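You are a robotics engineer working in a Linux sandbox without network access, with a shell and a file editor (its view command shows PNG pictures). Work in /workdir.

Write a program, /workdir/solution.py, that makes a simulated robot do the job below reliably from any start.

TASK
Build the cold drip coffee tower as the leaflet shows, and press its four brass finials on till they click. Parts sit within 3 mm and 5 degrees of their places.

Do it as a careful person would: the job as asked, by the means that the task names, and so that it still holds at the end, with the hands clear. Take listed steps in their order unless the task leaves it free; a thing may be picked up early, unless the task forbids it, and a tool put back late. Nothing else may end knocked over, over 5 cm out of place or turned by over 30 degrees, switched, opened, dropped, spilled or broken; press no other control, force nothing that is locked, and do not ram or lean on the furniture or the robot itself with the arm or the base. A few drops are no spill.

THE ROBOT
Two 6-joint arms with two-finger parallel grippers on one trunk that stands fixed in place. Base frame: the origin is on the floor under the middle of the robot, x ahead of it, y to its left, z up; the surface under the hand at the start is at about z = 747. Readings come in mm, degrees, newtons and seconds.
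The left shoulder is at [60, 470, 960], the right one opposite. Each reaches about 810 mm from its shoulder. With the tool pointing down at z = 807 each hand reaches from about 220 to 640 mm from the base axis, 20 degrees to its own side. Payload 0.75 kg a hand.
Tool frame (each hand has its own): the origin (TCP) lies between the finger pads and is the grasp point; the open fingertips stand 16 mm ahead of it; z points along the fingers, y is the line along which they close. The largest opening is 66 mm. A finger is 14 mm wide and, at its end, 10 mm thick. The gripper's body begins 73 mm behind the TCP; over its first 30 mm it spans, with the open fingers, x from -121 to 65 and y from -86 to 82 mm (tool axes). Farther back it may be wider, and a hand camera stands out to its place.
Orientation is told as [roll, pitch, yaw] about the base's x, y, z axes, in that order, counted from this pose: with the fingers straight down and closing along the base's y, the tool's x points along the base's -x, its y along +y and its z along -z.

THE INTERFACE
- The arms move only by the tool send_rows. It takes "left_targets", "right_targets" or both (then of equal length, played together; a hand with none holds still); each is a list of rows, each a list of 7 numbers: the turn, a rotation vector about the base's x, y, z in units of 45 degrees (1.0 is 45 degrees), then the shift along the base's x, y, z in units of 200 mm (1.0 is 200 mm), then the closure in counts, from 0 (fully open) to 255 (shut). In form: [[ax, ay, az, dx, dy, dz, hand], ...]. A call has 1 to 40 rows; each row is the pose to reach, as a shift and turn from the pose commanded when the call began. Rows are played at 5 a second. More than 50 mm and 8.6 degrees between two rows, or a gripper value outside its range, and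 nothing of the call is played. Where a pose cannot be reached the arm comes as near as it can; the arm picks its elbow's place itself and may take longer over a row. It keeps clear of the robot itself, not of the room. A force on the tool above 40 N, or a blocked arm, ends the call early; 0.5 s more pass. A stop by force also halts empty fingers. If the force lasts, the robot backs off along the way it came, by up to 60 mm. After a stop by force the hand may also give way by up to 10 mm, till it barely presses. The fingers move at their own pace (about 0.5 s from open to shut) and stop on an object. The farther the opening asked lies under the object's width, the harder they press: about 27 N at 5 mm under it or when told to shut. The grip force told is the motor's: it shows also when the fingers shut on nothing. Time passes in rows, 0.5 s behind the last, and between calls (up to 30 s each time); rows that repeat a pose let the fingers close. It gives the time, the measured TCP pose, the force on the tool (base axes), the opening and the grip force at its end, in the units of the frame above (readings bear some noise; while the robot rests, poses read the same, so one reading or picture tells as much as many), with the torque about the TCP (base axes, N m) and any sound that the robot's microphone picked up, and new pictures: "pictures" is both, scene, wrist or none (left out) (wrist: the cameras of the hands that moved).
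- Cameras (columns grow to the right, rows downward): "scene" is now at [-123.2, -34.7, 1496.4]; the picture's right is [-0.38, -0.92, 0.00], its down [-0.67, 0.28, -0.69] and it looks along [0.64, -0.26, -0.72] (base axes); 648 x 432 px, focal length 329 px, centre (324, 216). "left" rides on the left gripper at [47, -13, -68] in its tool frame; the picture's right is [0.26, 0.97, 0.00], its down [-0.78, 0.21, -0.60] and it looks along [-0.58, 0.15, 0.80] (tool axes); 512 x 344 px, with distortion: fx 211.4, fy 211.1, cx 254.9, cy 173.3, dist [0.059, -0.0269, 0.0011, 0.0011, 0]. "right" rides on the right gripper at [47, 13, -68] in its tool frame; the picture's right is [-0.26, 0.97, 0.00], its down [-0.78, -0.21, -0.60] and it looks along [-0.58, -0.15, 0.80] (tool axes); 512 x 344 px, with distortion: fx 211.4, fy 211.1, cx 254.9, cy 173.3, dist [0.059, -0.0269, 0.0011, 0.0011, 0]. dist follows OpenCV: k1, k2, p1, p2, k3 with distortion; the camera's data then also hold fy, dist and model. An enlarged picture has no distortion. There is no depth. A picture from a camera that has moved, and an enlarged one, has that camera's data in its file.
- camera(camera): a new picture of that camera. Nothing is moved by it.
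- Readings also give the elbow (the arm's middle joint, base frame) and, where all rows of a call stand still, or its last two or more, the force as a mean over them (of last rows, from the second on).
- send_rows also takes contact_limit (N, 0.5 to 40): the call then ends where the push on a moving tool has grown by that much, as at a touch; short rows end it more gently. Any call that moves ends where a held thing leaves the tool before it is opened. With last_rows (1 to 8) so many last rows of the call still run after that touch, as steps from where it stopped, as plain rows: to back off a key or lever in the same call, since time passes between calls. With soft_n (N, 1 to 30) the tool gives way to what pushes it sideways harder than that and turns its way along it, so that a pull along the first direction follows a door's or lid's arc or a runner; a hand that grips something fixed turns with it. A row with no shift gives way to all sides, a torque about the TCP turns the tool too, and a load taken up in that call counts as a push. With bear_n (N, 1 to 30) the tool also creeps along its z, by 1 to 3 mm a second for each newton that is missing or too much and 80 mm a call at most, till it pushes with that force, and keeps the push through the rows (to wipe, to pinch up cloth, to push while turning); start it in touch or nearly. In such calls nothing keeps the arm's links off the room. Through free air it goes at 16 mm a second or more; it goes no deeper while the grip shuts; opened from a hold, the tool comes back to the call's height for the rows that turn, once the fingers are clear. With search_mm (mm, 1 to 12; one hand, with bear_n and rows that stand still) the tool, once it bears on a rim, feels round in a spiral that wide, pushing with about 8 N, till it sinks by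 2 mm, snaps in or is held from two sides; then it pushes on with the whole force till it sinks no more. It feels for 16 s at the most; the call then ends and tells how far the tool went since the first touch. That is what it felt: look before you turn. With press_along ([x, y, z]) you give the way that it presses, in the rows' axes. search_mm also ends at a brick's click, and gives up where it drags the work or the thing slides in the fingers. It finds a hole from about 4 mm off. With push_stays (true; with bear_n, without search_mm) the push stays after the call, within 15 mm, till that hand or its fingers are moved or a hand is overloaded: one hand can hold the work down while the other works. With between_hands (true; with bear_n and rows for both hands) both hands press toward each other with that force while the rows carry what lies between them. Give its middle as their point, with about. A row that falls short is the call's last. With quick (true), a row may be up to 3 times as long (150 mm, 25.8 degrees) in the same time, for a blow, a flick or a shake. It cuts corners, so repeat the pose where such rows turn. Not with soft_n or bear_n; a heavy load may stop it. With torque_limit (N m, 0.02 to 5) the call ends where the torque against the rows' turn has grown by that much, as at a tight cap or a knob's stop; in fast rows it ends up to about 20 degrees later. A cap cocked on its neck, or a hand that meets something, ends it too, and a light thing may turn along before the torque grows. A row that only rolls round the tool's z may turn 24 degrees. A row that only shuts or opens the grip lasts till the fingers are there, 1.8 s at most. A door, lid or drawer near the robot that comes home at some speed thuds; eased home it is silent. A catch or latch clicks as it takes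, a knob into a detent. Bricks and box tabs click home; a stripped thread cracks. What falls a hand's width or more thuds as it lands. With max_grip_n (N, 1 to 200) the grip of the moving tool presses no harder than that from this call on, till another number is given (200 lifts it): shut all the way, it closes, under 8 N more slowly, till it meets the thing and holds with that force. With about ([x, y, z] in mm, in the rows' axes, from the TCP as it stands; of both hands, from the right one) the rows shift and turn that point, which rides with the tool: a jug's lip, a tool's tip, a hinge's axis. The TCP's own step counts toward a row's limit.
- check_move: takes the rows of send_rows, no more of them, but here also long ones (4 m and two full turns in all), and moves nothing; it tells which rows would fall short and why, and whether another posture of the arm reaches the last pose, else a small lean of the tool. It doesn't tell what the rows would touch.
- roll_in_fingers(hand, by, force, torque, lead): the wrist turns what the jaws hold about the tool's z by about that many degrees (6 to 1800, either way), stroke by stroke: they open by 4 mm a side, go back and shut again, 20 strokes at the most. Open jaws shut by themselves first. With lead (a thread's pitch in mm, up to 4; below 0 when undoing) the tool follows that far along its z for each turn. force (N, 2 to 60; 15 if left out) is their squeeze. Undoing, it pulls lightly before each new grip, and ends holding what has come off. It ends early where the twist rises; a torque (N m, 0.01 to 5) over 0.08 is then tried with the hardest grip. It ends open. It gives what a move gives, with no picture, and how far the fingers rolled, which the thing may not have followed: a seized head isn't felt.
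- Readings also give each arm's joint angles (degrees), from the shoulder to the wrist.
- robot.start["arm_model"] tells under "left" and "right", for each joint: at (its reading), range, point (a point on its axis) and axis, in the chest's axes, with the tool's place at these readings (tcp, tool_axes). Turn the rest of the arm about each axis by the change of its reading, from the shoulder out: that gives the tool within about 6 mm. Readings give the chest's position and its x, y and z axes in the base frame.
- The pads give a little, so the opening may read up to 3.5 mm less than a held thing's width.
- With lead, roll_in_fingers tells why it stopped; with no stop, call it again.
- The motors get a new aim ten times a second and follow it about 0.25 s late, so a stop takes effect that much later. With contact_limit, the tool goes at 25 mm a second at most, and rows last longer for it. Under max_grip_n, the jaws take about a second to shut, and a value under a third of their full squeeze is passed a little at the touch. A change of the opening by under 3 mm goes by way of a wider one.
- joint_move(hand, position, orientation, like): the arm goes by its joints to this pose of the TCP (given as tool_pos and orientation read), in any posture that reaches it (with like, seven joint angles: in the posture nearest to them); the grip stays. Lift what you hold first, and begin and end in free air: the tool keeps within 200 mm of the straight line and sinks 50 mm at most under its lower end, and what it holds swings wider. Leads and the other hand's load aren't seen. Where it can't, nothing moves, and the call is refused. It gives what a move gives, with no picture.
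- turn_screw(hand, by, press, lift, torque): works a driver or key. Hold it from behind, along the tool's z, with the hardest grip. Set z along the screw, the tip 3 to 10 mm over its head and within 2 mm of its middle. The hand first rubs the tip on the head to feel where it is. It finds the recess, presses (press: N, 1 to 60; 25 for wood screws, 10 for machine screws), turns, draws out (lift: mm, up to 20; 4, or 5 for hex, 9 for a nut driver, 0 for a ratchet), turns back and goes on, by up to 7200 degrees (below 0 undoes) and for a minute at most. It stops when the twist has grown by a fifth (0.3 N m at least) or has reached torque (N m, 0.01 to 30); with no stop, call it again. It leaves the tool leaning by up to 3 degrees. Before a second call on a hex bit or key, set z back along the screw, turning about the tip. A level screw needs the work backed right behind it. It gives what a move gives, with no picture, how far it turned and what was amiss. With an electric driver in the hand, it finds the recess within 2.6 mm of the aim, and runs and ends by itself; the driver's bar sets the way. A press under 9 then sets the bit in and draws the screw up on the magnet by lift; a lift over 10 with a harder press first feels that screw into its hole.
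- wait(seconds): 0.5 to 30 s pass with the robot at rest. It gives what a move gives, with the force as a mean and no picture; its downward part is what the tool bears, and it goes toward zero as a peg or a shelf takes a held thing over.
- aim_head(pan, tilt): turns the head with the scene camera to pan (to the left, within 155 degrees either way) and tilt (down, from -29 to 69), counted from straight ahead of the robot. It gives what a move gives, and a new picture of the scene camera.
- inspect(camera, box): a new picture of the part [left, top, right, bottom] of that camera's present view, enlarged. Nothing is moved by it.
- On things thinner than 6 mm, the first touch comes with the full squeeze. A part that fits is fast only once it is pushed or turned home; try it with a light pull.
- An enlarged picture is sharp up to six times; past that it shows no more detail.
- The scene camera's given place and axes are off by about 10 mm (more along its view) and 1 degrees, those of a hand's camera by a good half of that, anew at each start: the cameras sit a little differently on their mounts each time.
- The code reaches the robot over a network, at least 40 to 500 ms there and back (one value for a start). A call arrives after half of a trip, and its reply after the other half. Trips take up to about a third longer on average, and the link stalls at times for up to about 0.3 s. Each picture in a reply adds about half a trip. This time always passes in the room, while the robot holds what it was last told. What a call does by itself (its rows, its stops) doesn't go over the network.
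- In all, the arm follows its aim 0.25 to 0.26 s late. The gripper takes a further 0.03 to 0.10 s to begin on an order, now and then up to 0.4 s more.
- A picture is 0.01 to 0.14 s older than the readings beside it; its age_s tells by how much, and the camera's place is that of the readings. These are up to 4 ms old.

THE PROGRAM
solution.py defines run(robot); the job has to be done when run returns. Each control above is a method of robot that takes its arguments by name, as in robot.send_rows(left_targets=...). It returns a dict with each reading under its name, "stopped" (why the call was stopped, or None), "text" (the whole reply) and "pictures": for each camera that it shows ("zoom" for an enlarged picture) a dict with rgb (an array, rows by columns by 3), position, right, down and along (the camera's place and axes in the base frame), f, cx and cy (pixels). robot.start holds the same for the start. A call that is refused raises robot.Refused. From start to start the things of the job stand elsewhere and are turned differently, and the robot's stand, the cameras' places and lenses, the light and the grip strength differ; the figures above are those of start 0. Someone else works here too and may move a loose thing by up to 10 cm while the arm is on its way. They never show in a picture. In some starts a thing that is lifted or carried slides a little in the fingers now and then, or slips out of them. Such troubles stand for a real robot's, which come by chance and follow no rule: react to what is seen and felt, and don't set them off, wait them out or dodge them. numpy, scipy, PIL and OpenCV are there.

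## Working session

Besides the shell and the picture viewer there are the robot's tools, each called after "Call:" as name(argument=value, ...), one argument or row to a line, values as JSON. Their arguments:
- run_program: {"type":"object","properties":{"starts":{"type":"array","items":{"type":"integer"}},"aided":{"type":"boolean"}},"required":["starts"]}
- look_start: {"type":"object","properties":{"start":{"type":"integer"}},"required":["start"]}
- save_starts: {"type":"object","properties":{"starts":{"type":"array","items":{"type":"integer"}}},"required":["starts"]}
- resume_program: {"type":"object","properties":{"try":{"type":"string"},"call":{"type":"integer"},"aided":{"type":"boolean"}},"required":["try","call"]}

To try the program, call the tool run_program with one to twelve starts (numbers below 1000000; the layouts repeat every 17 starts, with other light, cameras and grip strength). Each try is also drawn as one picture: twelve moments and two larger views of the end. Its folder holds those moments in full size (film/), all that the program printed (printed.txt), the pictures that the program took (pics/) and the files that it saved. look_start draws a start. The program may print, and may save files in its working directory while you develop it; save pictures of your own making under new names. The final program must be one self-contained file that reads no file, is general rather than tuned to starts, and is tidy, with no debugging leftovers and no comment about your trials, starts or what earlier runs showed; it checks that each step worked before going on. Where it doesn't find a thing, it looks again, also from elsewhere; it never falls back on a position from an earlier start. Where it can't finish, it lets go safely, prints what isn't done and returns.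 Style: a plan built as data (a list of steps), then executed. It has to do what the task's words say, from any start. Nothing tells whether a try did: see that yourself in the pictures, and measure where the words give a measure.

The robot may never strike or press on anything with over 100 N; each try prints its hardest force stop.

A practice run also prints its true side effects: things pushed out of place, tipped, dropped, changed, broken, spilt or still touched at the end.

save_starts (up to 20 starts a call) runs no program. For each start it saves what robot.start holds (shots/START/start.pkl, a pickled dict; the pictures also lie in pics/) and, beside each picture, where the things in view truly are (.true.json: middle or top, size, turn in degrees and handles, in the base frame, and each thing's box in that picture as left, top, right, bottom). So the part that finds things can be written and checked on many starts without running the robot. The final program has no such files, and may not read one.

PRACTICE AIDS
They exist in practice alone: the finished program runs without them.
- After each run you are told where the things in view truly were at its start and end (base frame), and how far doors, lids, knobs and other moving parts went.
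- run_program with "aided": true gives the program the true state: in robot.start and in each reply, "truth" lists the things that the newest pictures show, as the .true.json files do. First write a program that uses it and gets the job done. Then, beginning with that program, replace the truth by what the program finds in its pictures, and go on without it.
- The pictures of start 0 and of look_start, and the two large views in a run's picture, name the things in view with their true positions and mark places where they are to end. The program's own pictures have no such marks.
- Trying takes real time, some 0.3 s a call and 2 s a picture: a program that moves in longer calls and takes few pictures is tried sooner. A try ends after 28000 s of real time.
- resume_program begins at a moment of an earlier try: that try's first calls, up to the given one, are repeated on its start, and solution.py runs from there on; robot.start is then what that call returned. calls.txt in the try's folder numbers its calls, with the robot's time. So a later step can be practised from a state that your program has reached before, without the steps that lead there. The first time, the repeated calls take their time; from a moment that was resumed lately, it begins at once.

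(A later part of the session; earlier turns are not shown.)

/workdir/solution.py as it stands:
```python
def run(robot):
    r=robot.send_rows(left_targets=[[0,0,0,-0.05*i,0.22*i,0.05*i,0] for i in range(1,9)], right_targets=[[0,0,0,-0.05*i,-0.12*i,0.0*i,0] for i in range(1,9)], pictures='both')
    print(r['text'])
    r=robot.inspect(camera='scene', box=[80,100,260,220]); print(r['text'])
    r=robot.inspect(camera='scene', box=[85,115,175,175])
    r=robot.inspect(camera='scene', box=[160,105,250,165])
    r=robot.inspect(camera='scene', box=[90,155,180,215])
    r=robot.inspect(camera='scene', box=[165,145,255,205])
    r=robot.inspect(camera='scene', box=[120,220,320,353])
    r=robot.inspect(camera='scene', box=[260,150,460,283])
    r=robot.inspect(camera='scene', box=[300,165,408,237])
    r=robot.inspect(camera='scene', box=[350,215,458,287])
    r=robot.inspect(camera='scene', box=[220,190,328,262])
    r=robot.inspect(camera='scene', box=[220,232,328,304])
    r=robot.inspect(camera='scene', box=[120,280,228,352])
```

View /workdir/pics/a.png

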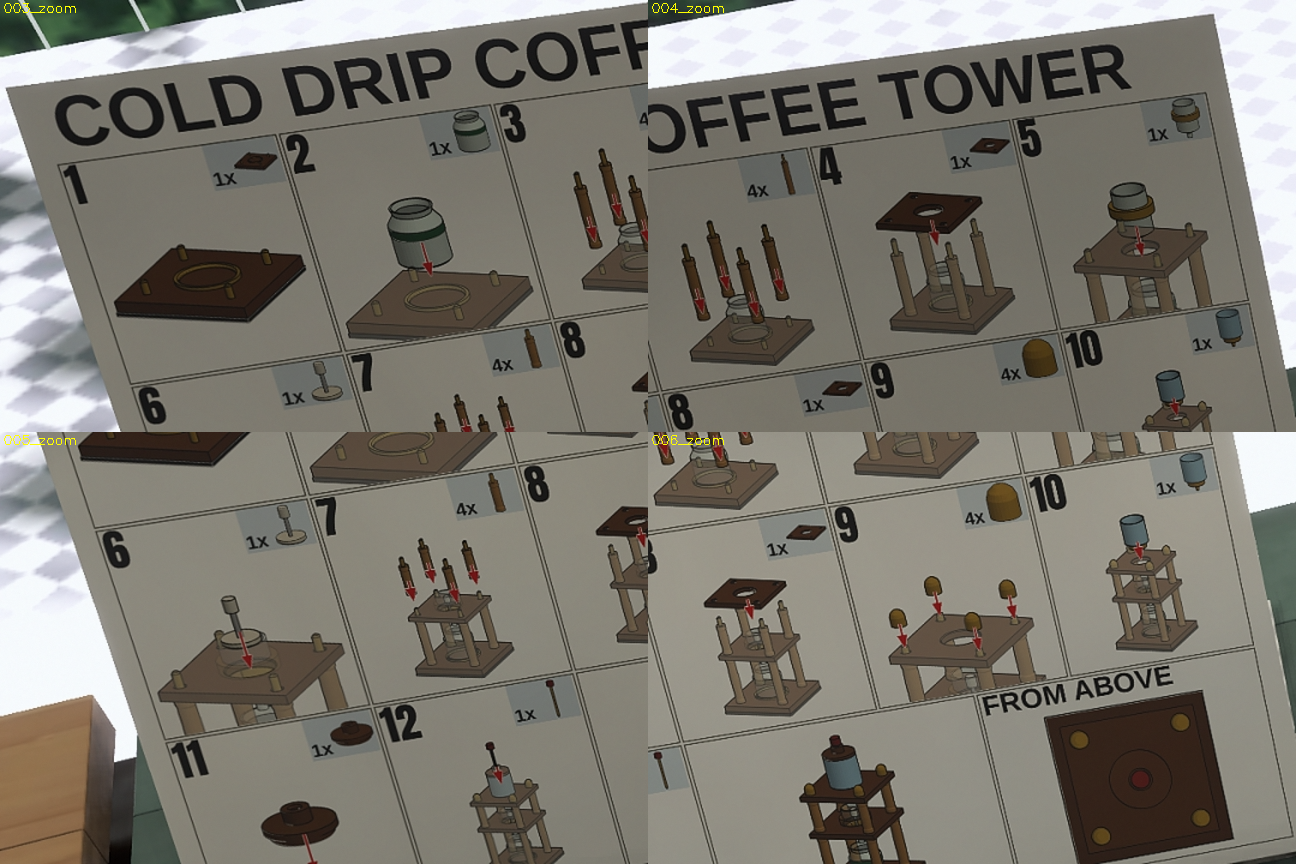

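View /workdir/pics/b.png

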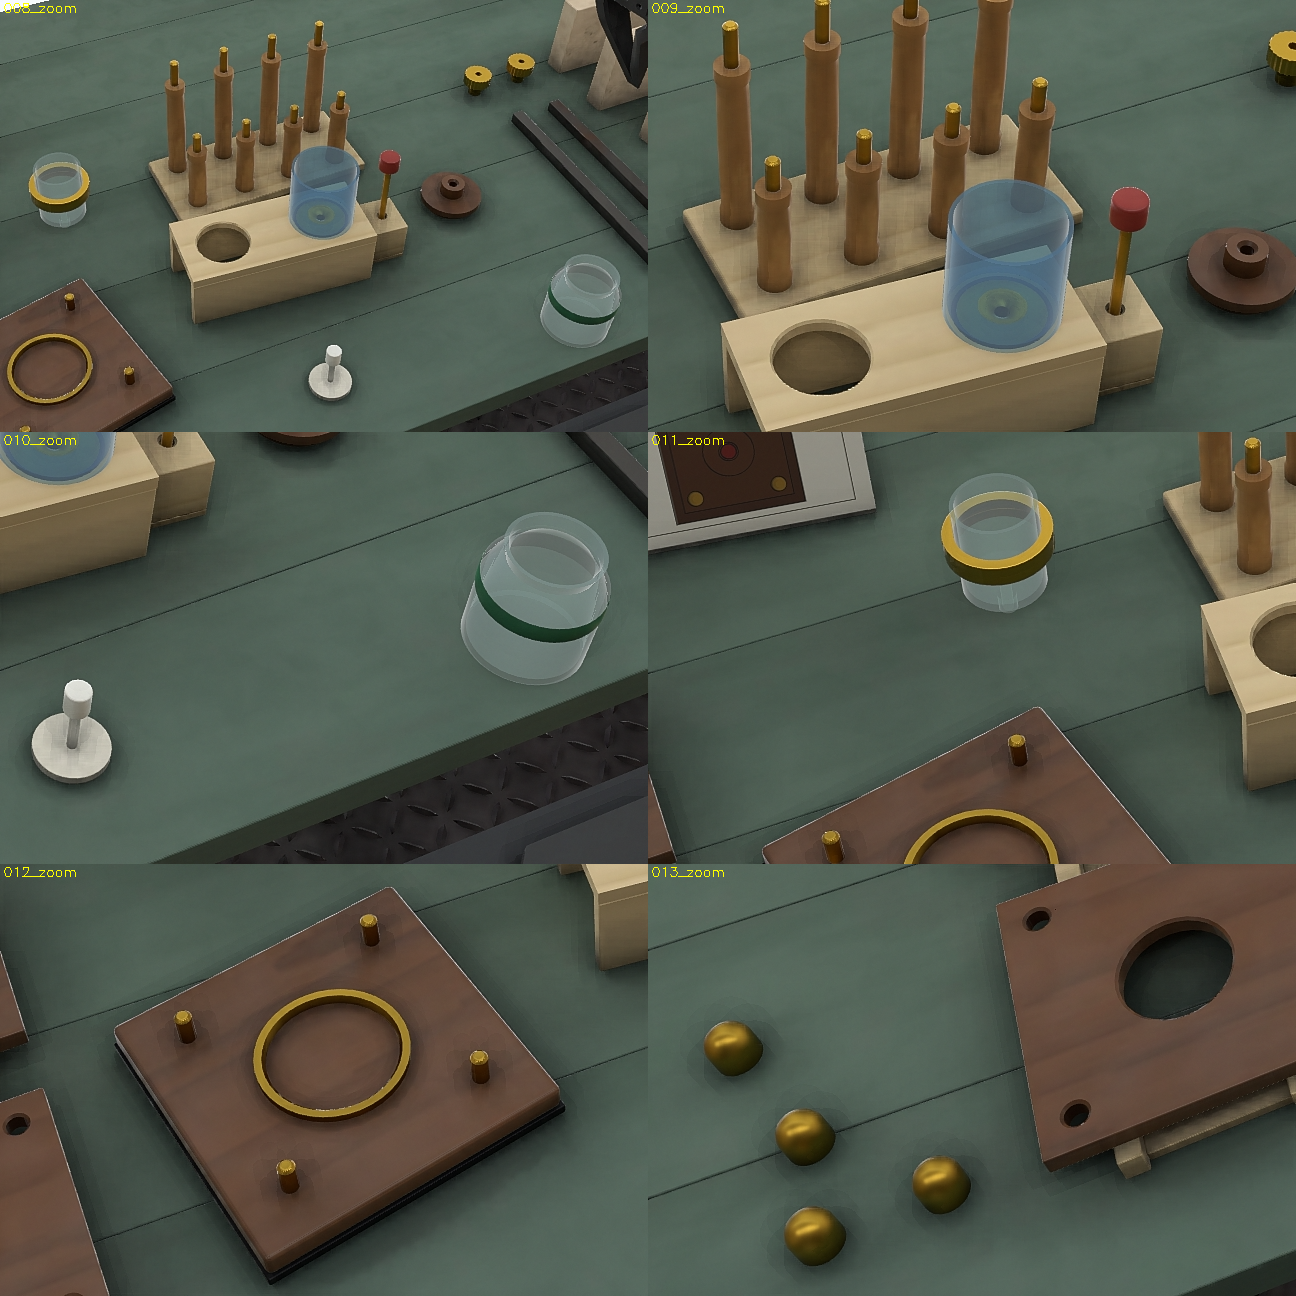

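```bash
cd /workdir; python3 -c "
import json,pickle,numpy as np
for i in range(17):
    d=pickle.load(open(f'shots/{i}/start.pkl','rb'))
    T={}
    for c in ['scene','left','right']:
        try:
            for t in json.load(open(f'shots/{i}/pics/000_{c}.true.json'))['things']:
                T[(t['name'],tuple(t['centre']))]=t
        except Exception as e: print(e)
    am=d['arm_model']
    print(i,'cam',d['pictures']['scene']['position'],round(d['pictures']['scene']['f']),'chest',d['chest position'],am['left']['point'][1],am['right']['point'][1], 'L',d['left_tool_pos'],'R',d['right_tool_pos'])
    s=''
    for k,t in T.items():
        if 'pillar' in k[0] : continue
        s+=f\"  {k[0].split()[-1]} {[int(v) for v in t['centre']]} {int(t['yaw'])}\"
    P=[t['centre'] for k,t in T.items() if 'long' in k[0]]
    S=[t['centre'] for k,t in T.items() if 'short' in k[0]]
    print(s, 'long',P[0],P[-1],'short',S[0],S[-1])
    print('   ',set((t['name'].split()[-1],tuple(t['size'])) for t in T.values()) if i in(0,5) else '')
"
```

```text
0 cam [-123.2  -34.7 1496.4] 329 chest [-0.1, 0.0, 960.1] [60.0, 470.0, 0.0] [60.0, -470.0, 0.0] L [353.8, -3.2, 961.8] R [399.7, -381.2, 1026.6]
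  base [418, -111, 765] 102  plate [385, 72, 766] -88  plate [545, 78, 766] -88  carafe [298, -554, 779] 147  chamber [592, -178, 784] -43  filter [325, -326, 770] 116  jar [454, -379, 819] -95  lid [471, -534, 760] 165 long [614.0, -304.0, 823.0] [615.0, -454.0, 823.0] short [562.0, -305.0, 799.0] [563.0, -455.0, 799.0]
    {('chamber', (56.0, 56.0, 74.0)), ('plate', (126.0, 126.0, 10.0)), ('filter', (36.0, 36.0, 47.0)), ('pillar', (19.0, 19.0, 132.0)), ('lid', (58.0, 58.0, 26.0)), ('carafe', (58.0, 58.0, 65.0)), ('pillar', (19.0, 19.0, 85.0)), ('jar', (58.0, 58.0, 92.0)), ('base', (150.0, 150.0, 36.0))}
1 cam [-1.0990e+02  1.3000e+00  1.5077e+03] 304 chest [0.0, 0.1, 959.9] [60.0, 470.0, 0.0] [60.0, -470.0, 0.0] L [391.2, 147.6, 964.4] R [299.9, -746.0, 1080.0]
  base [477, 60, 765] -69  plate [480, 244, 766] -83  plate [639, 263, 766] -83  carafe [506, -397, 779] -173  chamber [719, -269, 784] -86  filter [360, -86, 770] -2  jar [463, -193, 819] -105  lid [642, -365, 760] -180 long [647.0, -108.0, 823.0] [639.0, -258.0, 823.0] short [595.0, -105.0, 799.0] [587.0, -255.0, 799.0]
    
2 cam [-112.8  -11.  1473.3] 271 chest [-0.1, 0.1, 960.1] [60.0, 470.0, 0.0] [60.0, -470.0, 0.0] L [351.1, 45.5, 993.2] R [394.7, -314.8, 1047.7]
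  base [436, -54, 765] 14  plate [385, 179, 766] -86  plate [545, 191, 766] -86  carafe [447, -457, 779] -152  chamber [582, 13, 784] -157  filter [358, -225, 770] 14  jar [479, -307, 819] -100  lid [369, -341, 760] -71 long [729.0, -185.0, 823.0] [682.0, -327.0, 823.0] short [680.0, -168.0, 799.0] [633.0, -311.0, 799.0]
    
3 cam [-113.8    7.2 1501.1] 253 chest [-0.1, -0.2, 960.0] [60.0, 470.0, 0.0] [60.0, -470.0, 0.0] L [339.3, 102.0, 1047.5] R [369.5, -195.3, 1008.1]
  base [430, -30, 765] -90  plate [374, 247, 766] -98  plate [532, 226, 766] -98  carafe [349, -341, 779] -127  chamber [302, 24, 784] -117  filter [487, 105, 770] -2  jar [510, -306, 819] -72  lid [383, -174, 760] -93 long [743.0, -104.0, 823.0] [734.0, -254.0, 823.0] short [692.0, -101.0, 799.0] [682.0, -251.0, 799.0]
    
4 cam [-123.7    2.  1486.2] 244 chest [0.0, -0.0, 960.1] [60.0, 470.0, 0.0] [60.0, -470.0, 0.0] L [339.2, 102.8, 1040.7] R [348.6, -230.9, 992.2]
  base [488, 68, 765] -146  plate [367, 279, 766] -97  plate [526, 260, 766] -97  carafe [353, -375, 779] -70  chamber [611, -332, 784] 135  filter [536, -102, 770] 108  jar [417, -235, 819] -86  lid [316, -86, 760] -27 long [664.0, -86.0, 823.0] [664.0, -236.0, 823.0] short [612.0, -86.0, 799.0] [612.0, -236.0, 799.0]
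    
5 cam [-117.9   11.8 1495. ] 288 chest [-0.1, 0.0, 960.1] [60.0, 470.0, 0.0] [60.0, -470.0, 0.0] L [343.6, 85.5, 1041.7] R [314.3, -163.5, 1075.6]
  base [424, 63, 765] 36  plate [408, 306, 766] -89  plate [568, 310, 766] -89  carafe [311, -323, 779] 60  chamber [555, -319, 784] -176  filter [347, -242, 770] -97  jar [444, -206, 819] -95  lid [316, -139, 760] -97 long [635.0, -50.0, 823.0] [649.0, -199.0, 823.0] short [583.0, -55.0, 799.0] [597.0, -204.0, 799.0]
    {('chamber', (56.0, 56.0, 74.0)), ('plate', (126.0, 126.0, 10.0)), ('filter', (36.0, 36.0, 47.0)), ('pillar', (19.0, 19.0, 132.0)), ('lid', (58.0, 58.0, 26.0)), ('carafe', (58.0, 58.0, 65.0)), ('pillar', (19.0, 19.0, 85.0)), ('jar', (58.0, 58.0, 92.0)), ('base', (150.0, 150.0, 36.0))}
6 cam [-1.1740e+02 -4.0000e-01  1.4946e+03] 303 chest [-0.0, -0.0, 960.2] [60.0, 470.0, 0.0] [60.0, -470.0, 0.0] L [283.0, 64.7, 1049.0] R [375.7, -244.2, 1035.5]
  base [459, 74, 765] -180  plate [440, 244, 766] -92  plate [600, 239, 766] -92  carafe [400, -289, 779] 25  chamber [305, -197, 784] 58  filter [461, -404, 770] -95  jar [509, -276, 819] -92  lid [384, -441, 760] -4 long [657.0, -126.0, 823.0] [674.0, -276.0, 823.0] short [605.0, -132.0, 799.0] [622.0, -281.0, 799.0]
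    
7 cam [-117.6   -6.2 1494.7] 332 chest [0.1, 0.1, 960.0] [60.0, 470.0, 0.0] [60.0, -470.0, 0.0] L [347.6, 65.2, 962.9] R [409.0, -337.3, 1009.8]
  base [431, -8, 765] 76  plate [408, 184, 766] -87  plate [568, 192, 766] -87  carafe [380, -236, 779] 120  chamber [465, -416, 784] 12  filter [625, -64, 770] -2  jar [505, -296, 819] -90  lid [590, 15, 760] 91 long [635.0, -195.0, 823.0] [635.0, -345.0, 823.0] short [583.0, -195.0, 799.0] [583.0, -345.0, 799.0]
    
8 cam [-129.4    9.9 1480.6] 255 chest [-0.0, 0.1, 960.0] [60.0, 470.0, 0.0] [60.0, -470.0, 0.0] L [273.1, 96.8, 1076.3] R [308.1, -736.4, 1054.4]
  base [444, 68, 765] -166  plate [452, 250, 766] -91  plate [612, 246, 766] -91  carafe [390, -196, 779] -57  chamber [638, -59, 784] 135  filter [400, -85, 770] 111  jar [503, -198, 819] -91  lid [430, -421, 760] 19 long [646.0, -176.0, 823.0] [649.0, -326.0, 823.0] short [594.0, -177.0, 799.0] [597.0, -327.0, 799.0]
    
9 cam [-117.2   -9.1 1495.5] 312 chest [-0.0, 0.2, 960.1] [60.0, 470.0, 0.0] [60.0, -470.0, 0.0] L [282.7, 66.4, 1052.9] R [352.8, -225.7, 1056.2]
  base [432, 21, 765] -92  plate [438, 208, 766] -89  plate [598, 210, 766] -89  carafe [392, -363, 779] 25  chamber [559, -20, 784] -15  filter [343, -180, 770] -147  jar [451, -221, 819] -88  lid [297, 157, 760] 43 long [588.0, -139.0, 823.0] [641.0, -280.0, 823.0] short [539.0, -158.0, 799.0] [593.0, -298.0, 799.0]
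    
10 cam [-123.    -4.9 1487.2] 284 chest [0.1, 0.1, 960.0] [60.0, 470.0, 0.0] [60.0, -470.0, 0.0] L [350.1, 49.0, 962.9] R [353.1, -223.4, 1022.6]
  base [444, -13, 765] 0  plate [392, 227, 766] -91  plate [552, 224, 766] -91  carafe [327, -254, 779] -11  chamber [531, -371, 784] 122  filter [400, -395, 770] -45  jar [453, -238, 819] -87  lid [325, -137, 760] 92 long [708.0, -103.0, 823.0] [624.0, -227.0, 823.0] short [665.0, -74.0, 799.0] [581.0, -198.0, 799.0]
    
11 cam [-120.9   12.6 1491. ] 280 chest [0.1, 0.0, 960.1] [60.0, 470.0, 0.0] [60.0, -470.0, 0.0] L [348.9, 62.9, 1026.7] R [431.2, -342.0, 1001.8]
  base [474, 4, 765] -105  plate [394, 259, 766] -103  plate [550, 223, 766] -103  carafe [421, -426, 779] 6  chamber [700, -171, 784] -93  filter [335, -115, 770] -124  jar [460, -246, 819] -91  lid [655, -387, 760] -10 long [606.0, -140.0, 823.0] [606.0, -290.0, 823.0] short [554.0, -140.0, 799.0] [554.0, -290.0, 799.0]
    
12 cam [-1.1270e+02 -1.5000e+00  1.5023e+03] 321 chest [0.1, 0.2, 959.9] [60.0, 470.0, 0.0] [60.0, -470.0, 0.0] L [344.7, 80.6, 1018.6] R [366.2, -202.2, 1035.4]
  base [423, 17, 765] 1  plate [432, 245, 766] -104  plate [587, 206, 766] -104  carafe [349, -298, 779] 59  chamber [556, 61, 784] 117  filter [563, -28, 770] 117  jar [460, -295, 819] -86  lid [410, -427, 760] 178 long [670.0, -166.0, 823.0] [619.0, -307.0, 823.0] short [621.0, -149.0, 799.0] [570.0, -290.0, 799.0]
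    
13 cam [-115.3  -27.3 1504.7] 252 chest [0.1, -0.0, 960.1] [60.0, 470.0, 0.0] [60.0, -470.0, 0.0] L [282.6, 64.5, 1046.7] R [269.0, -765.4, 1046.2]
  base [467, -13, 765] -74  plate [445, 179, 766] -87  plate [605, 187, 766] -87  carafe [400, -283, 779] 150  chamber [646, -112, 784] -170  filter [352, -387, 770] -50  jar [505, -296, 819] -90  lid [431, -476, 760] 65 long [678.0, -245.0, 823.0] [638.0, -389.0, 823.0] short [627.0, -231.0, 799.0] [588.0, -376.0, 799.0]
    
14 cam [-124.     6.5 1486.2] 329 chest [-0.1, 0.0, 960.1] [60.0, 470.0, 0.0] [60.0, -470.0, 0.0] L [282.0, 68.0, 1050.3] R [399.0, -294.2, 1045.3]
  base [425, -40, 765] 155  plate [377, 182, 766] -89  plate [537, 184, 766] -89  carafe [713, -284, 779] 152  chamber [576, -49, 784] 98  filter [568, -447, 770] 73  jar [460, -291, 819] -85  lid [340, -255, 760] 76 long [605.0, -215.0, 823.0] [606.0, -365.0, 823.0] short [553.0, -215.0, 799.0] [554.0, -365.0, 799.0]
    
15 cam [-112.1   -4.1 1503.5] 284 chest [-0.1, -0.1, 959.8] [60.0, 470.0, 0.0] [60.0, -470.0, 0.0] L [353.9, 15.4, 997.3] R [401.2, -321.4, 1031.2]
  base [474, -47, 765] 71  plate [396, 142, 766] -92  plate [556, 137, 766] -92  carafe [567, -496, 779] 151  chamber [692, -203, 784] 110  filter [323, -385, 770] 77  jar [405, -315, 819] -96  lid [297, -39, 760] -12 long [597.0, -230.0, 823.0] [614.0, -379.0, 823.0] short [545.0, -236.0, 799.0] [563.0, -385.0, 799.0]
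    
16 cam [-111.2   -7.8 1505.6] 309 chest [0.1, -0.0, 960.0] [60.0, 470.0, 0.0] [60.0, -470.0, 0.0] L [346.2, 73.7, 963.4] R [391.9, -270.9, 1056.8]
  base [538, 1, 765] -99  plate [386, 236, 766] -98  plate [544, 212, 766] -98  carafe [298, -372, 779] -91  chamber [567, -367, 784] 79  filter [467, -384, 770] 156  jar [386, -251, 819] -89  lid [344, -64, 760] -81 long [674.0, -136.0, 823.0] [667.0, -286.0, 823.0] short [622.0, -133.0, 799.0] [615.0, -283.0, 799.0]
    
```

View /workdir/pics/all1.png

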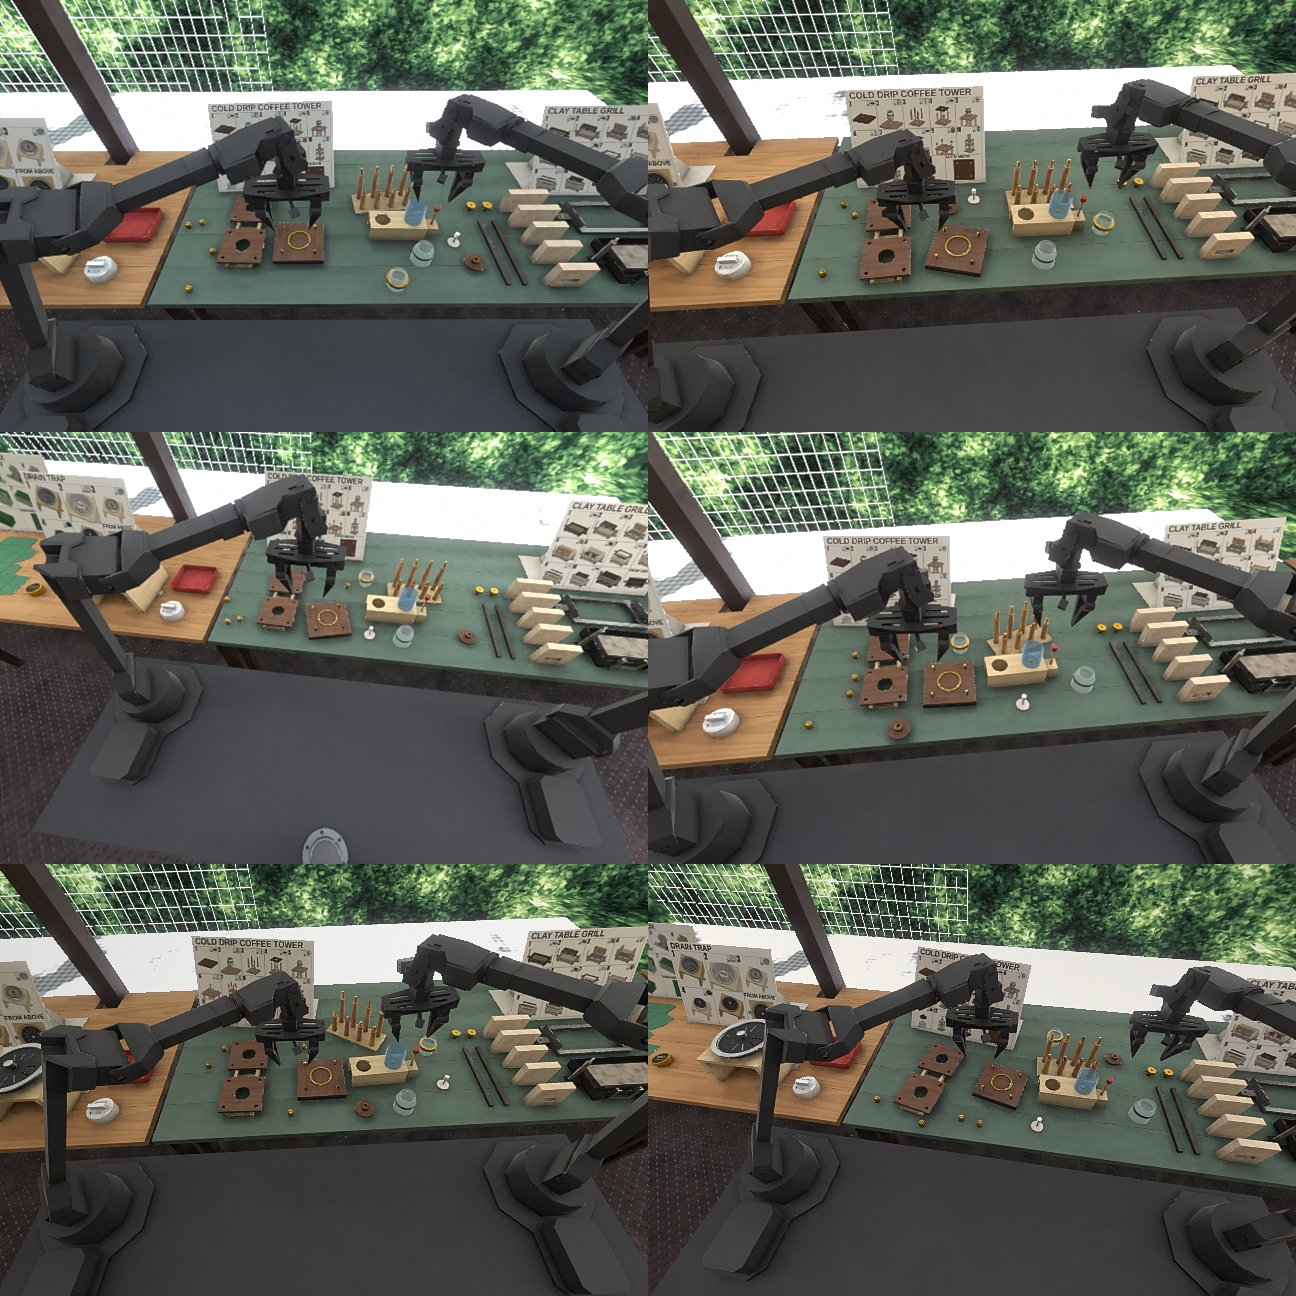

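View /workdir/pics/all2.png

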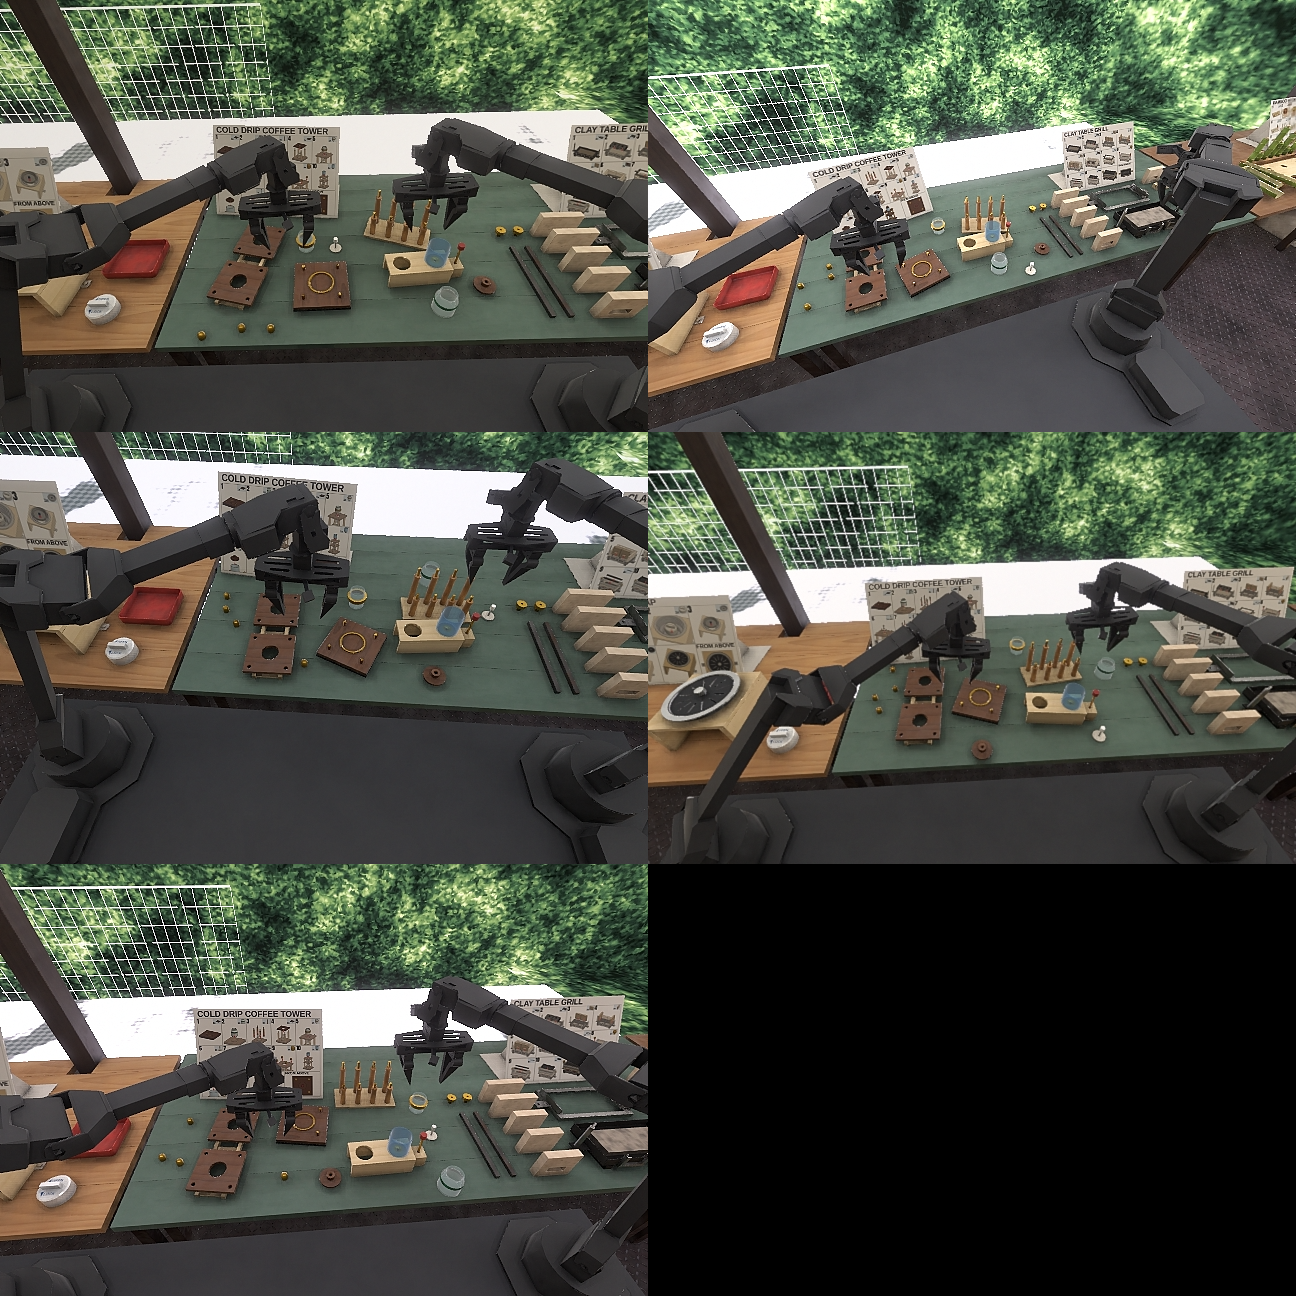

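```bash
cd /workdir; mkdir -p exp; cat > exp/base.py <<'E'
import numpy as np, cv2, pickle, time, os
from scipy.spatial.transform import Rotation as Rot
np.set_printoptions(precision=2, suppress=True, linewidth=160)
R0=np.diag([-1.,1,-1])
SH={'left':np.array([60,470,960.]),'right':np.array([60,-470,960.])}
def rv(v): return Rot.from_rotvec(np.radians(v)).as_matrix()
def vr(R): return np.degrees(Rot.from_matrix(R).as_rotvec())
def ori(o): return Rot.from_euler('xyz',o,degrees=True).as_matrix()@R0
def att(az,tilt,roll=0): return rv([0,0,az])@rv([0,-tilt,0])@R0@rv([0,0,roll])
def azim(h,p): return np.degrees(np.arctan2(p[1]-SH[h][1],p[0]-SH[h][0]))
class B:
    def __init__(s,robot):
        s.r=robot; s.last=robot.start; s.grip={'left':0,'right':0}; s.log=[]
    def pose(s,h): return np.array(s.last[h+'_tool_pos']),ori(s.last[h+'_orientation'])
    def rel(s,h,dp,dr=(0,0,0),n=None,hold=0,**k):
        dp=np.array(dp,float); dr=np.array(dr,float)
        if n is None: n=int(max(1,np.ceil(np.linalg.norm(dp)/35),np.ceil(np.linalg.norm(dr)/7)))
        rows=[list(dr*f/45)+list(dp*f/200)+[s.grip[h]] for f in list(np.arange(1,n+1)/n)+[1]*hold]
        s.last=s.r.send_rows(**{h+'_targets':[[float(x) for x in r] for r in rows]},**k)
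        s.log.append(('rel',h,dp,dr,s.last))
        if s.last['stopped']: print('STOP',s.last['stopped'])
        return s.last
    def go(s,h,p,R=None,**k):
        p0,Rc=s.pose(h)
        if R is None: R=Rc
        return s.rel(h,np.array(p)-p0,vr(R@Rc.T),**k)
    def err(s,h,p,R):
        p0,Rc=s.pose(h); return p0-p, vr(Rc@R.T)
    def zoom(s,c,box):
        r=s.r.inspect(camera=c,box=[int(b) for b in box]); s.log.append(('zoom',c,box,r)); return r
    def cam(s,c):
        r=s.r.camera(camera=c); s.log.append(('cam',c,r)); return r
    def save(s): pickle.dump(s.log,open('log.pkl','wb'))
E
cat > exp/e1.py <<'E'
def run(robot):
    b=B(robot); t0=time.time(); print(os.getcwd(), os.cpu_count())
    b.go('left',[280,300,1000])
    h='right'
    p=np.array([400,-150,950.]); R=att(azim(h,p),20)
    for i in range(5):
        b.go(h,p,R); print(b.err(h,p,R), b.last['right_contact_force'], b.last['t'], time.time()-t0)
    for ax in range(3):
        for sg in (1,-1):
            for i in range(8):
                d=np.zeros(3); d[ax]=sg*1.0
                b.rel(h,d); print(ax,sg,b.err(h,p,R), b.last['right_contact_force'], b.last['right_joint angles'])
    print(b.last['t'],time.time()-t0)
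    b.cam('right'); print(time.time()-t0)
    b.zoom('right',[128,86,384,258]); print(time.time()-t0)
    b.cam('scene'); print(time.time()-t0)
    print(b.last['text'])
    print(robot.check_move(right_targets=[[0,0,0,2,0,0,0]]))
    b.save()
E
cat exp/base.py exp/e1.py > solution.py
```

```text
(no output)
```

Call:
run_program(
  starts=[0],
  aided=true,
)

```text
start 0: the program ran to its end; ended at 47 s after 58 calls; force stops 0; side effects: none; picture: runs/003_start0/film.png
truly, at the start (base frame, mm): tower base middle [418.0, -111.0, 765.0], turned 102.0 degrees; long pillar middle [614.0, -304.0, 823.0], turned -90.0 degrees; short pillar middle [562.0, -305.0, 799.0], turned -90.0 degrees; long pillar middle [614.0, -354.0, 823.0], turned -90.0 degrees; short pillar middle [562.0, -355.0, 799.0], turned -90.0 degrees; long pillar middle [614.0, -404.0, 823.0], turned -90.0 degrees; short pillar middle [562.0, -405.0, 799.0], turned -90.0 degrees; long pillar middle [615.0, -454.0, 823.0], turned -90.0 degrees; short pillar middle [563.0, -455.0, 799.0], turned -90.0 degrees; square wooden plate middle [385.0, 72.0, 766.0], turned -88.0 degrees; square wooden plate middle [545.0, 78.0, 766.0], turned -88.0 degrees; small glass carafe middle [298.0, -554.0, 779.0], turned 147.0 degrees; coffee chamber middle [592.0, -178.0, 784.0], turned -43.0 degrees; white filter middle [325.0, -326.0, 770.0], turned 116.0 degrees; blue water jar middle [454.0, -379.0, 819.0], turned -95.0 degrees; wooden jar lid middle [471.0, -534.0, 760.0], turned 165.0 degrees
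truly, at the end (base frame, mm): tower base middle [418.0, -111.0, 765.0], turned 102.0 degrees; long pillar middle [614.0, -304.0, 823.0], turned -90.0 degrees; short pillar middle [562.0, -305.0, 799.0], turned -90.0 degrees; long pillar middle [614.0, -354.0, 823.0], turned -90.0 degrees; short pillar middle [562.0, -355.0, 799.0], turned -90.0 degrees; long pillar middle [614.0, -404.0, 823.0], turned -90.0 degrees; short pillar middle [562.0, -405.0, 799.0], turned -90.0 degrees; long pillar middle [615.0, -454.0, 823.0], turned -90.0 degrees; short pillar middle [563.0, -455.0, 799.0], turned -90.0 degrees; square wooden plate middle [385.0, 72.0, 766.0], turned -88.0 degrees; square wooden plate middle [545.0, 78.0, 766.0], turned -88.0 degrees; small glass carafe middle [298.0, -554.0, 779.0], turned 147.0 degrees; coffee chamber middle [592.0, -178.0, 784.0], turned -43.0 degrees; white filter middle [325.0, -326.0, 770.0], turned 116.0 degrees; blue water jar middle [454.0, -379.0, 819.0], turned -95.0 degrees; wooden jar lid middle [471.0, -534.0, 760.0], turned 165.0 degrees
)', 'right hand would fall short': 'row 1 (row 1: the arm is stretched; short by 178.0 mm and 0.0 degrees; no clear posture reaches the last pose from here)', 'truth': [{'name': 'tower base', 'centre': [418.0, -111.0, 765.0], 'size': [150.0, 150.0, 36.0], 'yaw': 102.0, 'tilt': 0, 'foot_top_z': [747.0, 783.0]}, {'name': 'long pillar', 'centre': [614.0, -304.0, 823.0], 'size': [19.0, 19.0, 132.0], 'yaw': -90.0, 'tilt': 0, 'foot_top_z': [757.0, 889.0]}, {'name': 'short pillar', 'centre': [562.0, -305.0, 799.0], 'size': [19.0, 19.0, 85.0], 'yaw': -90.0, 'tilt': 0, 'foot_top_z': [757.0, 842.0]}, {'name': 'long pillar', 'centre': [614.0, -354.0, 823.0], 'size': [19.0, 19.0, 132.0], 'yaw': -90.0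, 'tilt': 0, 'foot_top_z': [757.0, 889.0]}, {'name': 'short pillar', 'centre': [562.0, -355.0, 799.0], 'size': [19.0, 19.0, 85.0], 'yaw': -90.0, 'tilt': 0, 'foot_top_z': [757.0, 842.0]}, {'name': 'long pillar', 'centre': [614.0, -404.0, 823.0], 'size': [19.0, 19.0, 132.0], 'yaw': -90.0, 'tilt': 0, 'foot_top_z': [757.0, 889.0]}, {'name': 'short pillar', 'centre': [562.0, -405.0, 799.0], 'size': [19.0, 19.0, 85.0], 'yaw': -90.0, 'tilt': 0, 'foot_top_z': [757.0, 842.0]}, {'name': 'long pillar', 'centre': [615.0, -454.0, 823.0], 'size': [19.0, 19.0, 132.0], 'yaw': -90.0, 'tilt': 0, 'foot_top_z': [757.0, 889.0]}, {'name': 'short pillar', 'centre': [563.0, -455.0, 799.0], 'size': [19.0, 19.0, 85.0], 'yaw': -90.0, 'tilt': 0, 'foot_top_z': [757.0, 842.0]}, {'name': 'square wooden plate', 'centre': [385.0, 72.0, 766.0], 'size': [126.0, 126.0, 10.0], 'yaw': -88.0, 'tilt': 0, 'foot_top_z': [761.0, 771.0]}, {'name': 'square wooden plate', 'centre': [545.0, 78.0, 766.0], 'size': [126.0, 126.0, 10.0], 'yaw': -88.0, 'tilt': 0, 'foot_top_z': [761.0, 771.0]}, {'name': 'small glass carafe', 'centre': [298.0, -554.0, 779.0], 'size': [58.0, 58.0, 65.0], 'yaw': 147.0, 'tilt': 0, 'foot_top_z': [747.0, 812.0]}, {'name': 'coffee chamber', 'centre': [592.0, -178.0, 784.0], 'size': [56.0, 56.0, 74.0], 'yaw': -43.0, 'tilt': 0, 'foot_top_z': [747.0, 821.0]}, {'name': 'white filter', 'centre': [325.0, -326.0, 770.0], 'size': [36.0, 36.0, 47.0], 'yaw': 116.0, 'tilt': 0, 'foot_top_z': [747.0, 794.0]}, {'name': 'blue water jar', 'centre': [454.0, -379.0, 819.0], 'size': [58.0, 58.0, 92.0], 'yaw': -95.0, 'tilt': 0, 'foot_top_z': [773.0, 865.0]}, {'name': 'wooden jar lid', 'centre': [471.0, -534.0, 760.0], 'size': [58.0, 58.0, 26.0], 'yaw': 165.0, 'tilt': 0, 'foot_top_z': [747.0, 773.0]}], 'pictures': {}}
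```

```bash
cd /workdir; ls runs/003_start0; cut -c1-200 runs/003_start0/printed.txt | sed 's/array//g'
```

```text
calls.txt
film
film.png
log.pkl
pics
printed.txt
solution.py
/workdir/runs/003_start0 2
(([-3.1, -6.3, -2.2]), ([ 0.07,  0.48, -0.63])) [-6.5, -7.1, -0.8] 4.5 2.8741137981414795
(([1.2, 2.4, 0.8]), ([ 0.14, -0.28,  0.4 ])) [-8.4, -8.9, -2.1] 5.3 3.3896377086639404
(([0.5, 2.2, 0.3]), ([0.07, 0.06, 0.17])) [-5.3, -5.5, -1.0] 6.1 4.128504514694214
(([0.9, 2.5, 0.4]), ([ 0.14, -0.01,  0.07])) [4.5, 2.7, 4.2] 6.9 4.5475013256073
(([-0.6,  0.8, -2.6]), ([-0.14,  0.15,  0.14])) [4.6, 5.9, 2.2] 7.7 4.975538969039917
0 1 (([ 0.2, -0.4, -2.8]), ([-0.21,  0.22,  0.24])) [3.4, 2.8, 1.6] [43.2, 11.7, 0.0, 99.1, 0.1, 49.5, -0.4]
0 1 (([ 0.2, -0.5, -2.9]), ([-0.21,  0.22,  0.24])) [1.2, 1.8, 2.3] [43.2, 11.7, 0.0, 99.1, 0.1, 49.5, -0.4]
0 1 (([ 0.9, -1.2, -3. ]), ([-0.21,  0.22,  0.24])) [-0.2, 1.5, 2.0] [43.0, 11.7, 0.0, 99.2, 0.2, 49.5, -0.6]
0 1 (([ 1.4, -1.6, -3. ]), ([-0.21,  0.22,  0.24])) [-2.3, -1.0, -0.1] [42.9, 11.7, 0.0, 99.2, 0.2, 49.5, -0.7]
0 1 (([ 2. , -2.4, -3.1]), ([-0.14,  0.15,  0.24])) [-5.8, -4.9, -3.0] [42.8, 11.7, 0.0, 99.1, 0.3, 49.5, -0.9]
0 1 (([ 3. , -3.1, -2.4]), ([-0.14,  0.15,  0.24])) [-7.5, -5.1, -4.2] [42.6, 11.7, 0.0, 99.1, 0.4, 49.5, -1.1]
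0 1 (([ 3.6, -2.6, -1.8]), ([-0.07,  0.07,  0.24])) [-6.3, -6.5, -2.4] [42.6, 11.7, 0.0, 98.9, 0.4, 49.5, -1.1]
0 1 (([ 5. , -2.3, -0.4]), ([ 0.07, -0.07,  0.24])) [-7.2, -7.4, -2.9] [42.5, 11.7, 0.0, 98.7, 0.4, 49.5, -1.3]
0 -1 (([ 5.2, -2.2, -0.2]), ([ 0.07, -0.07,  0.24])) [-6.5, -5.7, -1.8] [42.5, 11.7, 0.0, 98.6, 0.4, 49.6, -1.3]
0 -1 (([ 5.3, -2.1, -0.1]), ([ 0.14, -0.15,  0.24])) [-4.9, -4.9, -1.7] [42.5, 11.7, 0.0, 98.6, 0.4, 49.6, -1.2]
0 -1 (([ 5.3, -2.1, -0.1]), ([ 0.14, -0.15,  0.14])) [-1.1, -1.4, 0.1] [42.5, 11.7, 0.0, 98.6, 0.4, 49.6, -1.2]
0 -1 (([ 4.8, -2. , -0.3]), ([-0.07, -0.06,  0.1 ])) [-2.1, -1.9, -0.5] [42.6, 11.7, 0.0, 98.6, 0.1, 49.7, -0.8]
0 -1 (([ 3.7, -1.2, -0.5]), ([-0.21, -0.06,  0.07])) [0.5, 0.7, 0.9] [42.9, 11.7, 0.0, 98.6, -0.1, 49.8, -0.5]
0 -1 (([ 3.5, -1.2, -0.6]), ([-0.21, -0.06,  0.07])) [2.8, 1.4, 1.8] [42.9, 11.8, 0.0, 98.6, -0.1, 49.8, -0.5]
0 -1 (([ 2.5, -0.5, -0.7]), ([-0.21, -0.06,  0.07])) [3.8, 2.8, 2.0] [43.0, 11.8, 0.0, 98.6, -0.1, 49.8, -0.3]
0 -1 (([ 1.2, -0.9, -2.3]), ([-0.41,  0.16,  0.07])) [5.2, 3.4, 3.1] [43.1, 11.8, 0.0, 98.9, -0.2, 49.8, -0.2]
1 1 (([ 0.6, -0.8, -2.6]), ([-0.41,  0.16,  0.07])) [1.4, 1.0, 0.1] [43.2, 11.8, 0.0, 98.9, -0.2, 49.8, -0.1]
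1 1 (([ 0.5, -0.8, -2.7]), ([-0.41,  0.16,  0.07])) [2.5, 0.3, 0.5] [43.2, 11.8, 0.0, 98.9, -0.2, 49.8, -0.1]
1 1 (([-0.2,  0.2, -2.6]), ([-0.41,  0.16,  0.07])) [0.0, -0.9, 0.1] [43.4, 11.8, 0.0, 98.9, -0.3, 49.8, 0.1]
1 1 (([-0.9,  1.3, -2.4]), ([-0.41,  0.16,  0.07])) [-2.6, -2.7, -0.2] [43.6, 11.8, 0.0, 98.9, -0.4, 49.8, 0.3]
1 1 (([-1.1,  1.6, -2.3]), ([-0.41,  0.16,  0.07])) [-4.8, -6.1, -2.2] [43.6, 11.8, 0.0, 98.9, -0.4, 49.8, 0.4]
1 1 (([-1.3,  2. , -2.4]), ([-0.41,  0.16,  0.07])) [-4.5, -5.4, -2.0] [43.7, 11.8, 0.0, 98.9, -0.4, 49.8, 0.5]
1 1 (([-1.4,  2.9, -1.4]), ([-0.34,  0.09,  0.07])) [-7.7, -7.9, -2.8] [43.8, 11.8, 0.0, 98.7, -0.5, 49.9, 0.6]
1 1 (([-1.1,  4.5,  0.7]), ([-0.21, -0.06,  0.07])) [-7.1, -8.3, -2.8] [43.9, 11.8, 0.0, 98.3, -0.5, 50.0, 0.8]
1 -1 (([-1. ,  4.7,  0.9]), ([-0.21, -0.06,  0.07])) [-1.6, -4.1, 0.8] [44.0, 11.8, 0.0, 98.2, -0.5, 50.1, 0.8]
1 -1 (([-1. ,  4.7,  0.8]), ([-0.21, -0.06,  0.07])) [-1.7, -1.0, 1.1] [44.0, 11.8, 0.0, 98.2, -0.5, 50.1, 0.8]
1 -1 (([-0.9,  4.6,  0.8]), ([-0.27, -0.12,  0.23])) [0.1, 1.4, 1.1] [43.9, 11.8, 0.0, 98.2, -0.5, 50.1, 0.6]
1 -1 (([-0.9,  4.5,  0.6]), ([-0.27, -0.12,  0.23])) [0.0, 0.2, 1.6] [43.9, 11.8, 0.0, 98.3, -0.5, 50.1, 0.6]
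1 -1 (([-0.2,  3.9,  0.6]), ([-0.27, -0.12,  0.23])) [3.7, 3.2, 2.7] [43.8, 11.8, 0.0, 98.3, -0.5, 50.1, 0.4]
1 -1 (([ 0.2,  2.7, -0.4]), ([-0.34, -0.05,  0.23])) [3.4, 4.7, 3.0] [43.6, 11.8, 0.0, 98.4, -0.4, 50.0, 0.3]
1 -1 (([-0.6,  1.6, -2. ]), ([-0.55,  0.17,  0.23])) [4.4, 4.9, 3.0] [43.6, 11.8, 0.0, 98.7, -0.4, 50.0, 0.2]
1 -1 (([-0.5,  0.5, -2.9]), ([-0.62,  0.24,  0.23])) [5.3, 4.9, 1.2] [43.5, 11.8, 0.0, 98.9, -0.3, 50.0, 0.1]
2 1 (([-0.3,  0.2, -3.1]), ([-0.62,  0.24,  0.23])) [5.3, 5.6, 1.5] [43.4, 11.8, 0.0, 98.9, -0.3, 50.0, 0.0]
2 1 (([-0.3,  0. , -3.1]), ([-0.62,  0.24,  0.23])) [0.7, 2.0, -1.3] [43.4, 11.8, 0.0, 98.9, -0.3, 50.0, 0.0]
2 1 (([-0.4, -0.6, -3.5]), ([-0.69,  0.31,  0.23])) [2.0, 3.1, -0.9] [43.3, 11.8, 0.0, 98.9, -0.3, 50.0, -0.1]
2 1 (([-0.8, -1. , -3.6]), ([-0.82,  0.46,  0.24])) [1.7, 1.5, -2.2] [43.3, 11.8, 0.0, 98.9, -0.3, 50.2, -0.1]
2 1 (([-1.3, -1.5, -3.5]), ([-0.96,  0.6 ,  0.24])) [-0.4, -0.5, -3.2] [43.3, 11.8, 0.0, 98.9, -0.3, 50.4, -0.1]
2 1 (([-1.6, -1.7, -3.4]), ([-0.96,  0.6 ,  0.24])) [0.8, 0.7, -3.2] [43.3, 11.8, 0.0, 98.9, -0.3, 50.5, -0.1]
2 1 (([-1.8, -2.1, -3.1]), ([-1.1 ,  0.75,  0.24])) [0.2, 2.2, -3.7] [43.3, 11.8, 0.0, 98.9, -0.3, 50.7, -0.1]
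2 1 (([-2.2, -2.4, -3.1]), ([-1.17,  0.82,  0.24])) [-1.1, -1.6, -4.3] [43.3, 11.7, 0.0, 98.9, -0.3, 50.9, -0.1]
2 -1 (([-2.1, -2.3, -2.8]), ([-1.17,  0.82,  0.24])) [0.9, 1.0, -2.9] [43.3, 11.7, 0.0, 98.8, -0.3, 50.9, -0.1]
2 -1 (([-2. , -2.3, -2.6]), ([-1.17,  0.82,  0.24])) [1.6, 2.3, -2.3] [43.3, 11.7, 0.0, 98.8, -0.3, 50.9, -0.1]
2 -1 (([-2.1, -2.3, -2.6]), ([-1.1 ,  0.75,  0.24])) [1.9, 1.8, -1.1] [43.3, 11.7, 0.0, 98.8, -0.3, 50.9, -0.1]
2 -1 (([-1.1, -1.6, -2.6]), ([-0.89,  0.53,  0.24])) [4.5, 3.4, -0.2] [43.3, 11.7, 0.0, 98.8, -0.3, 50.6, -0.1]
2 -1 (([-0.8, -1.4, -2.5]), ([-0.82,  0.46,  0.24])) [4.5, 4.3, 1.1] [43.3, 11.7, 0.0, 98.8, -0.3, 50.5, -0.1]
2 -1 (([-0.6, -1.1, -2.4]), ([-0.76,  0.39,  0.24])) [4.5, 3.2, 1.6] [43.3, 11.7, 0.0, 98.9, -0.3, 50.3, -0.1]
2 -1 (([-0.3, -0.9, -2.1]), ([-0.69,  0.31,  0.13])) [3.3, 2.3, 0.8] [43.3, 11.7, 0.0, 98.9, -0.3, 50.2, 0.0]
2 -1 (([ 0. , -0.6, -2. ]), ([-0.55,  0.17,  0.13])) [4.0, 3.1, 1.3] [43.3, 11.7, 0.0, 98.9, -0.3, 50.0, 0.0]
46.3 29.910688161849976
30.96651268005371
31.638509511947632
32.93294382095337
t: 46.3
left_tool_pos: [279.6, 300.2, 1005.0]
left_orientation: [0.2, 0.6, 0.1]
left_contact_force: [1.9, -1.1, -0.8]
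left_ft_torque: [0.02, -0.02, 0.02]
left_grip_width: 66.1
left_grasp_force: 0.0
left_joint angles: [37.6, -13.8, 0.0, 115.5, 0.2, 79.0, 37.6]
left_elbow: [49.4, 478.2, 1262.3]
right_tool_pos: [400.0, -150.6, 948.0]
right_orientation: [-0.3, -19.5, 43.5]
right_contact_force: [4.0, 3.1, 1.3]
right_ft_torque: [-0.15, 0.16, 0.02]
right_grip_width: 65.9
right_grasp_force: 0.0
right_joint angles: [43.3, 11.7, 0.0, 98.9, -0.3, 50.0, 0.0]
right_elbow: [144.9, -388.3, 1239.3]
right joints allow a turn about the tool's z of: [170.0, -170.0]
chest position: [-0.1, 0.0, 960.1]
chest axes: [[1.0, 0.0, 0.0], [0.0, 1.0, 0.0], [0.0, 0.0, 1.0]]
head pan, tilt: [-22.5, 46.2]
{'stopped': None, 'text': 'right hand would fall short: row 1 (row 1: the arm is stretched; short by 178.0 mm and 0.0 degrees; no clear posture reaches the last pose from here)', 'right hand would fal
```

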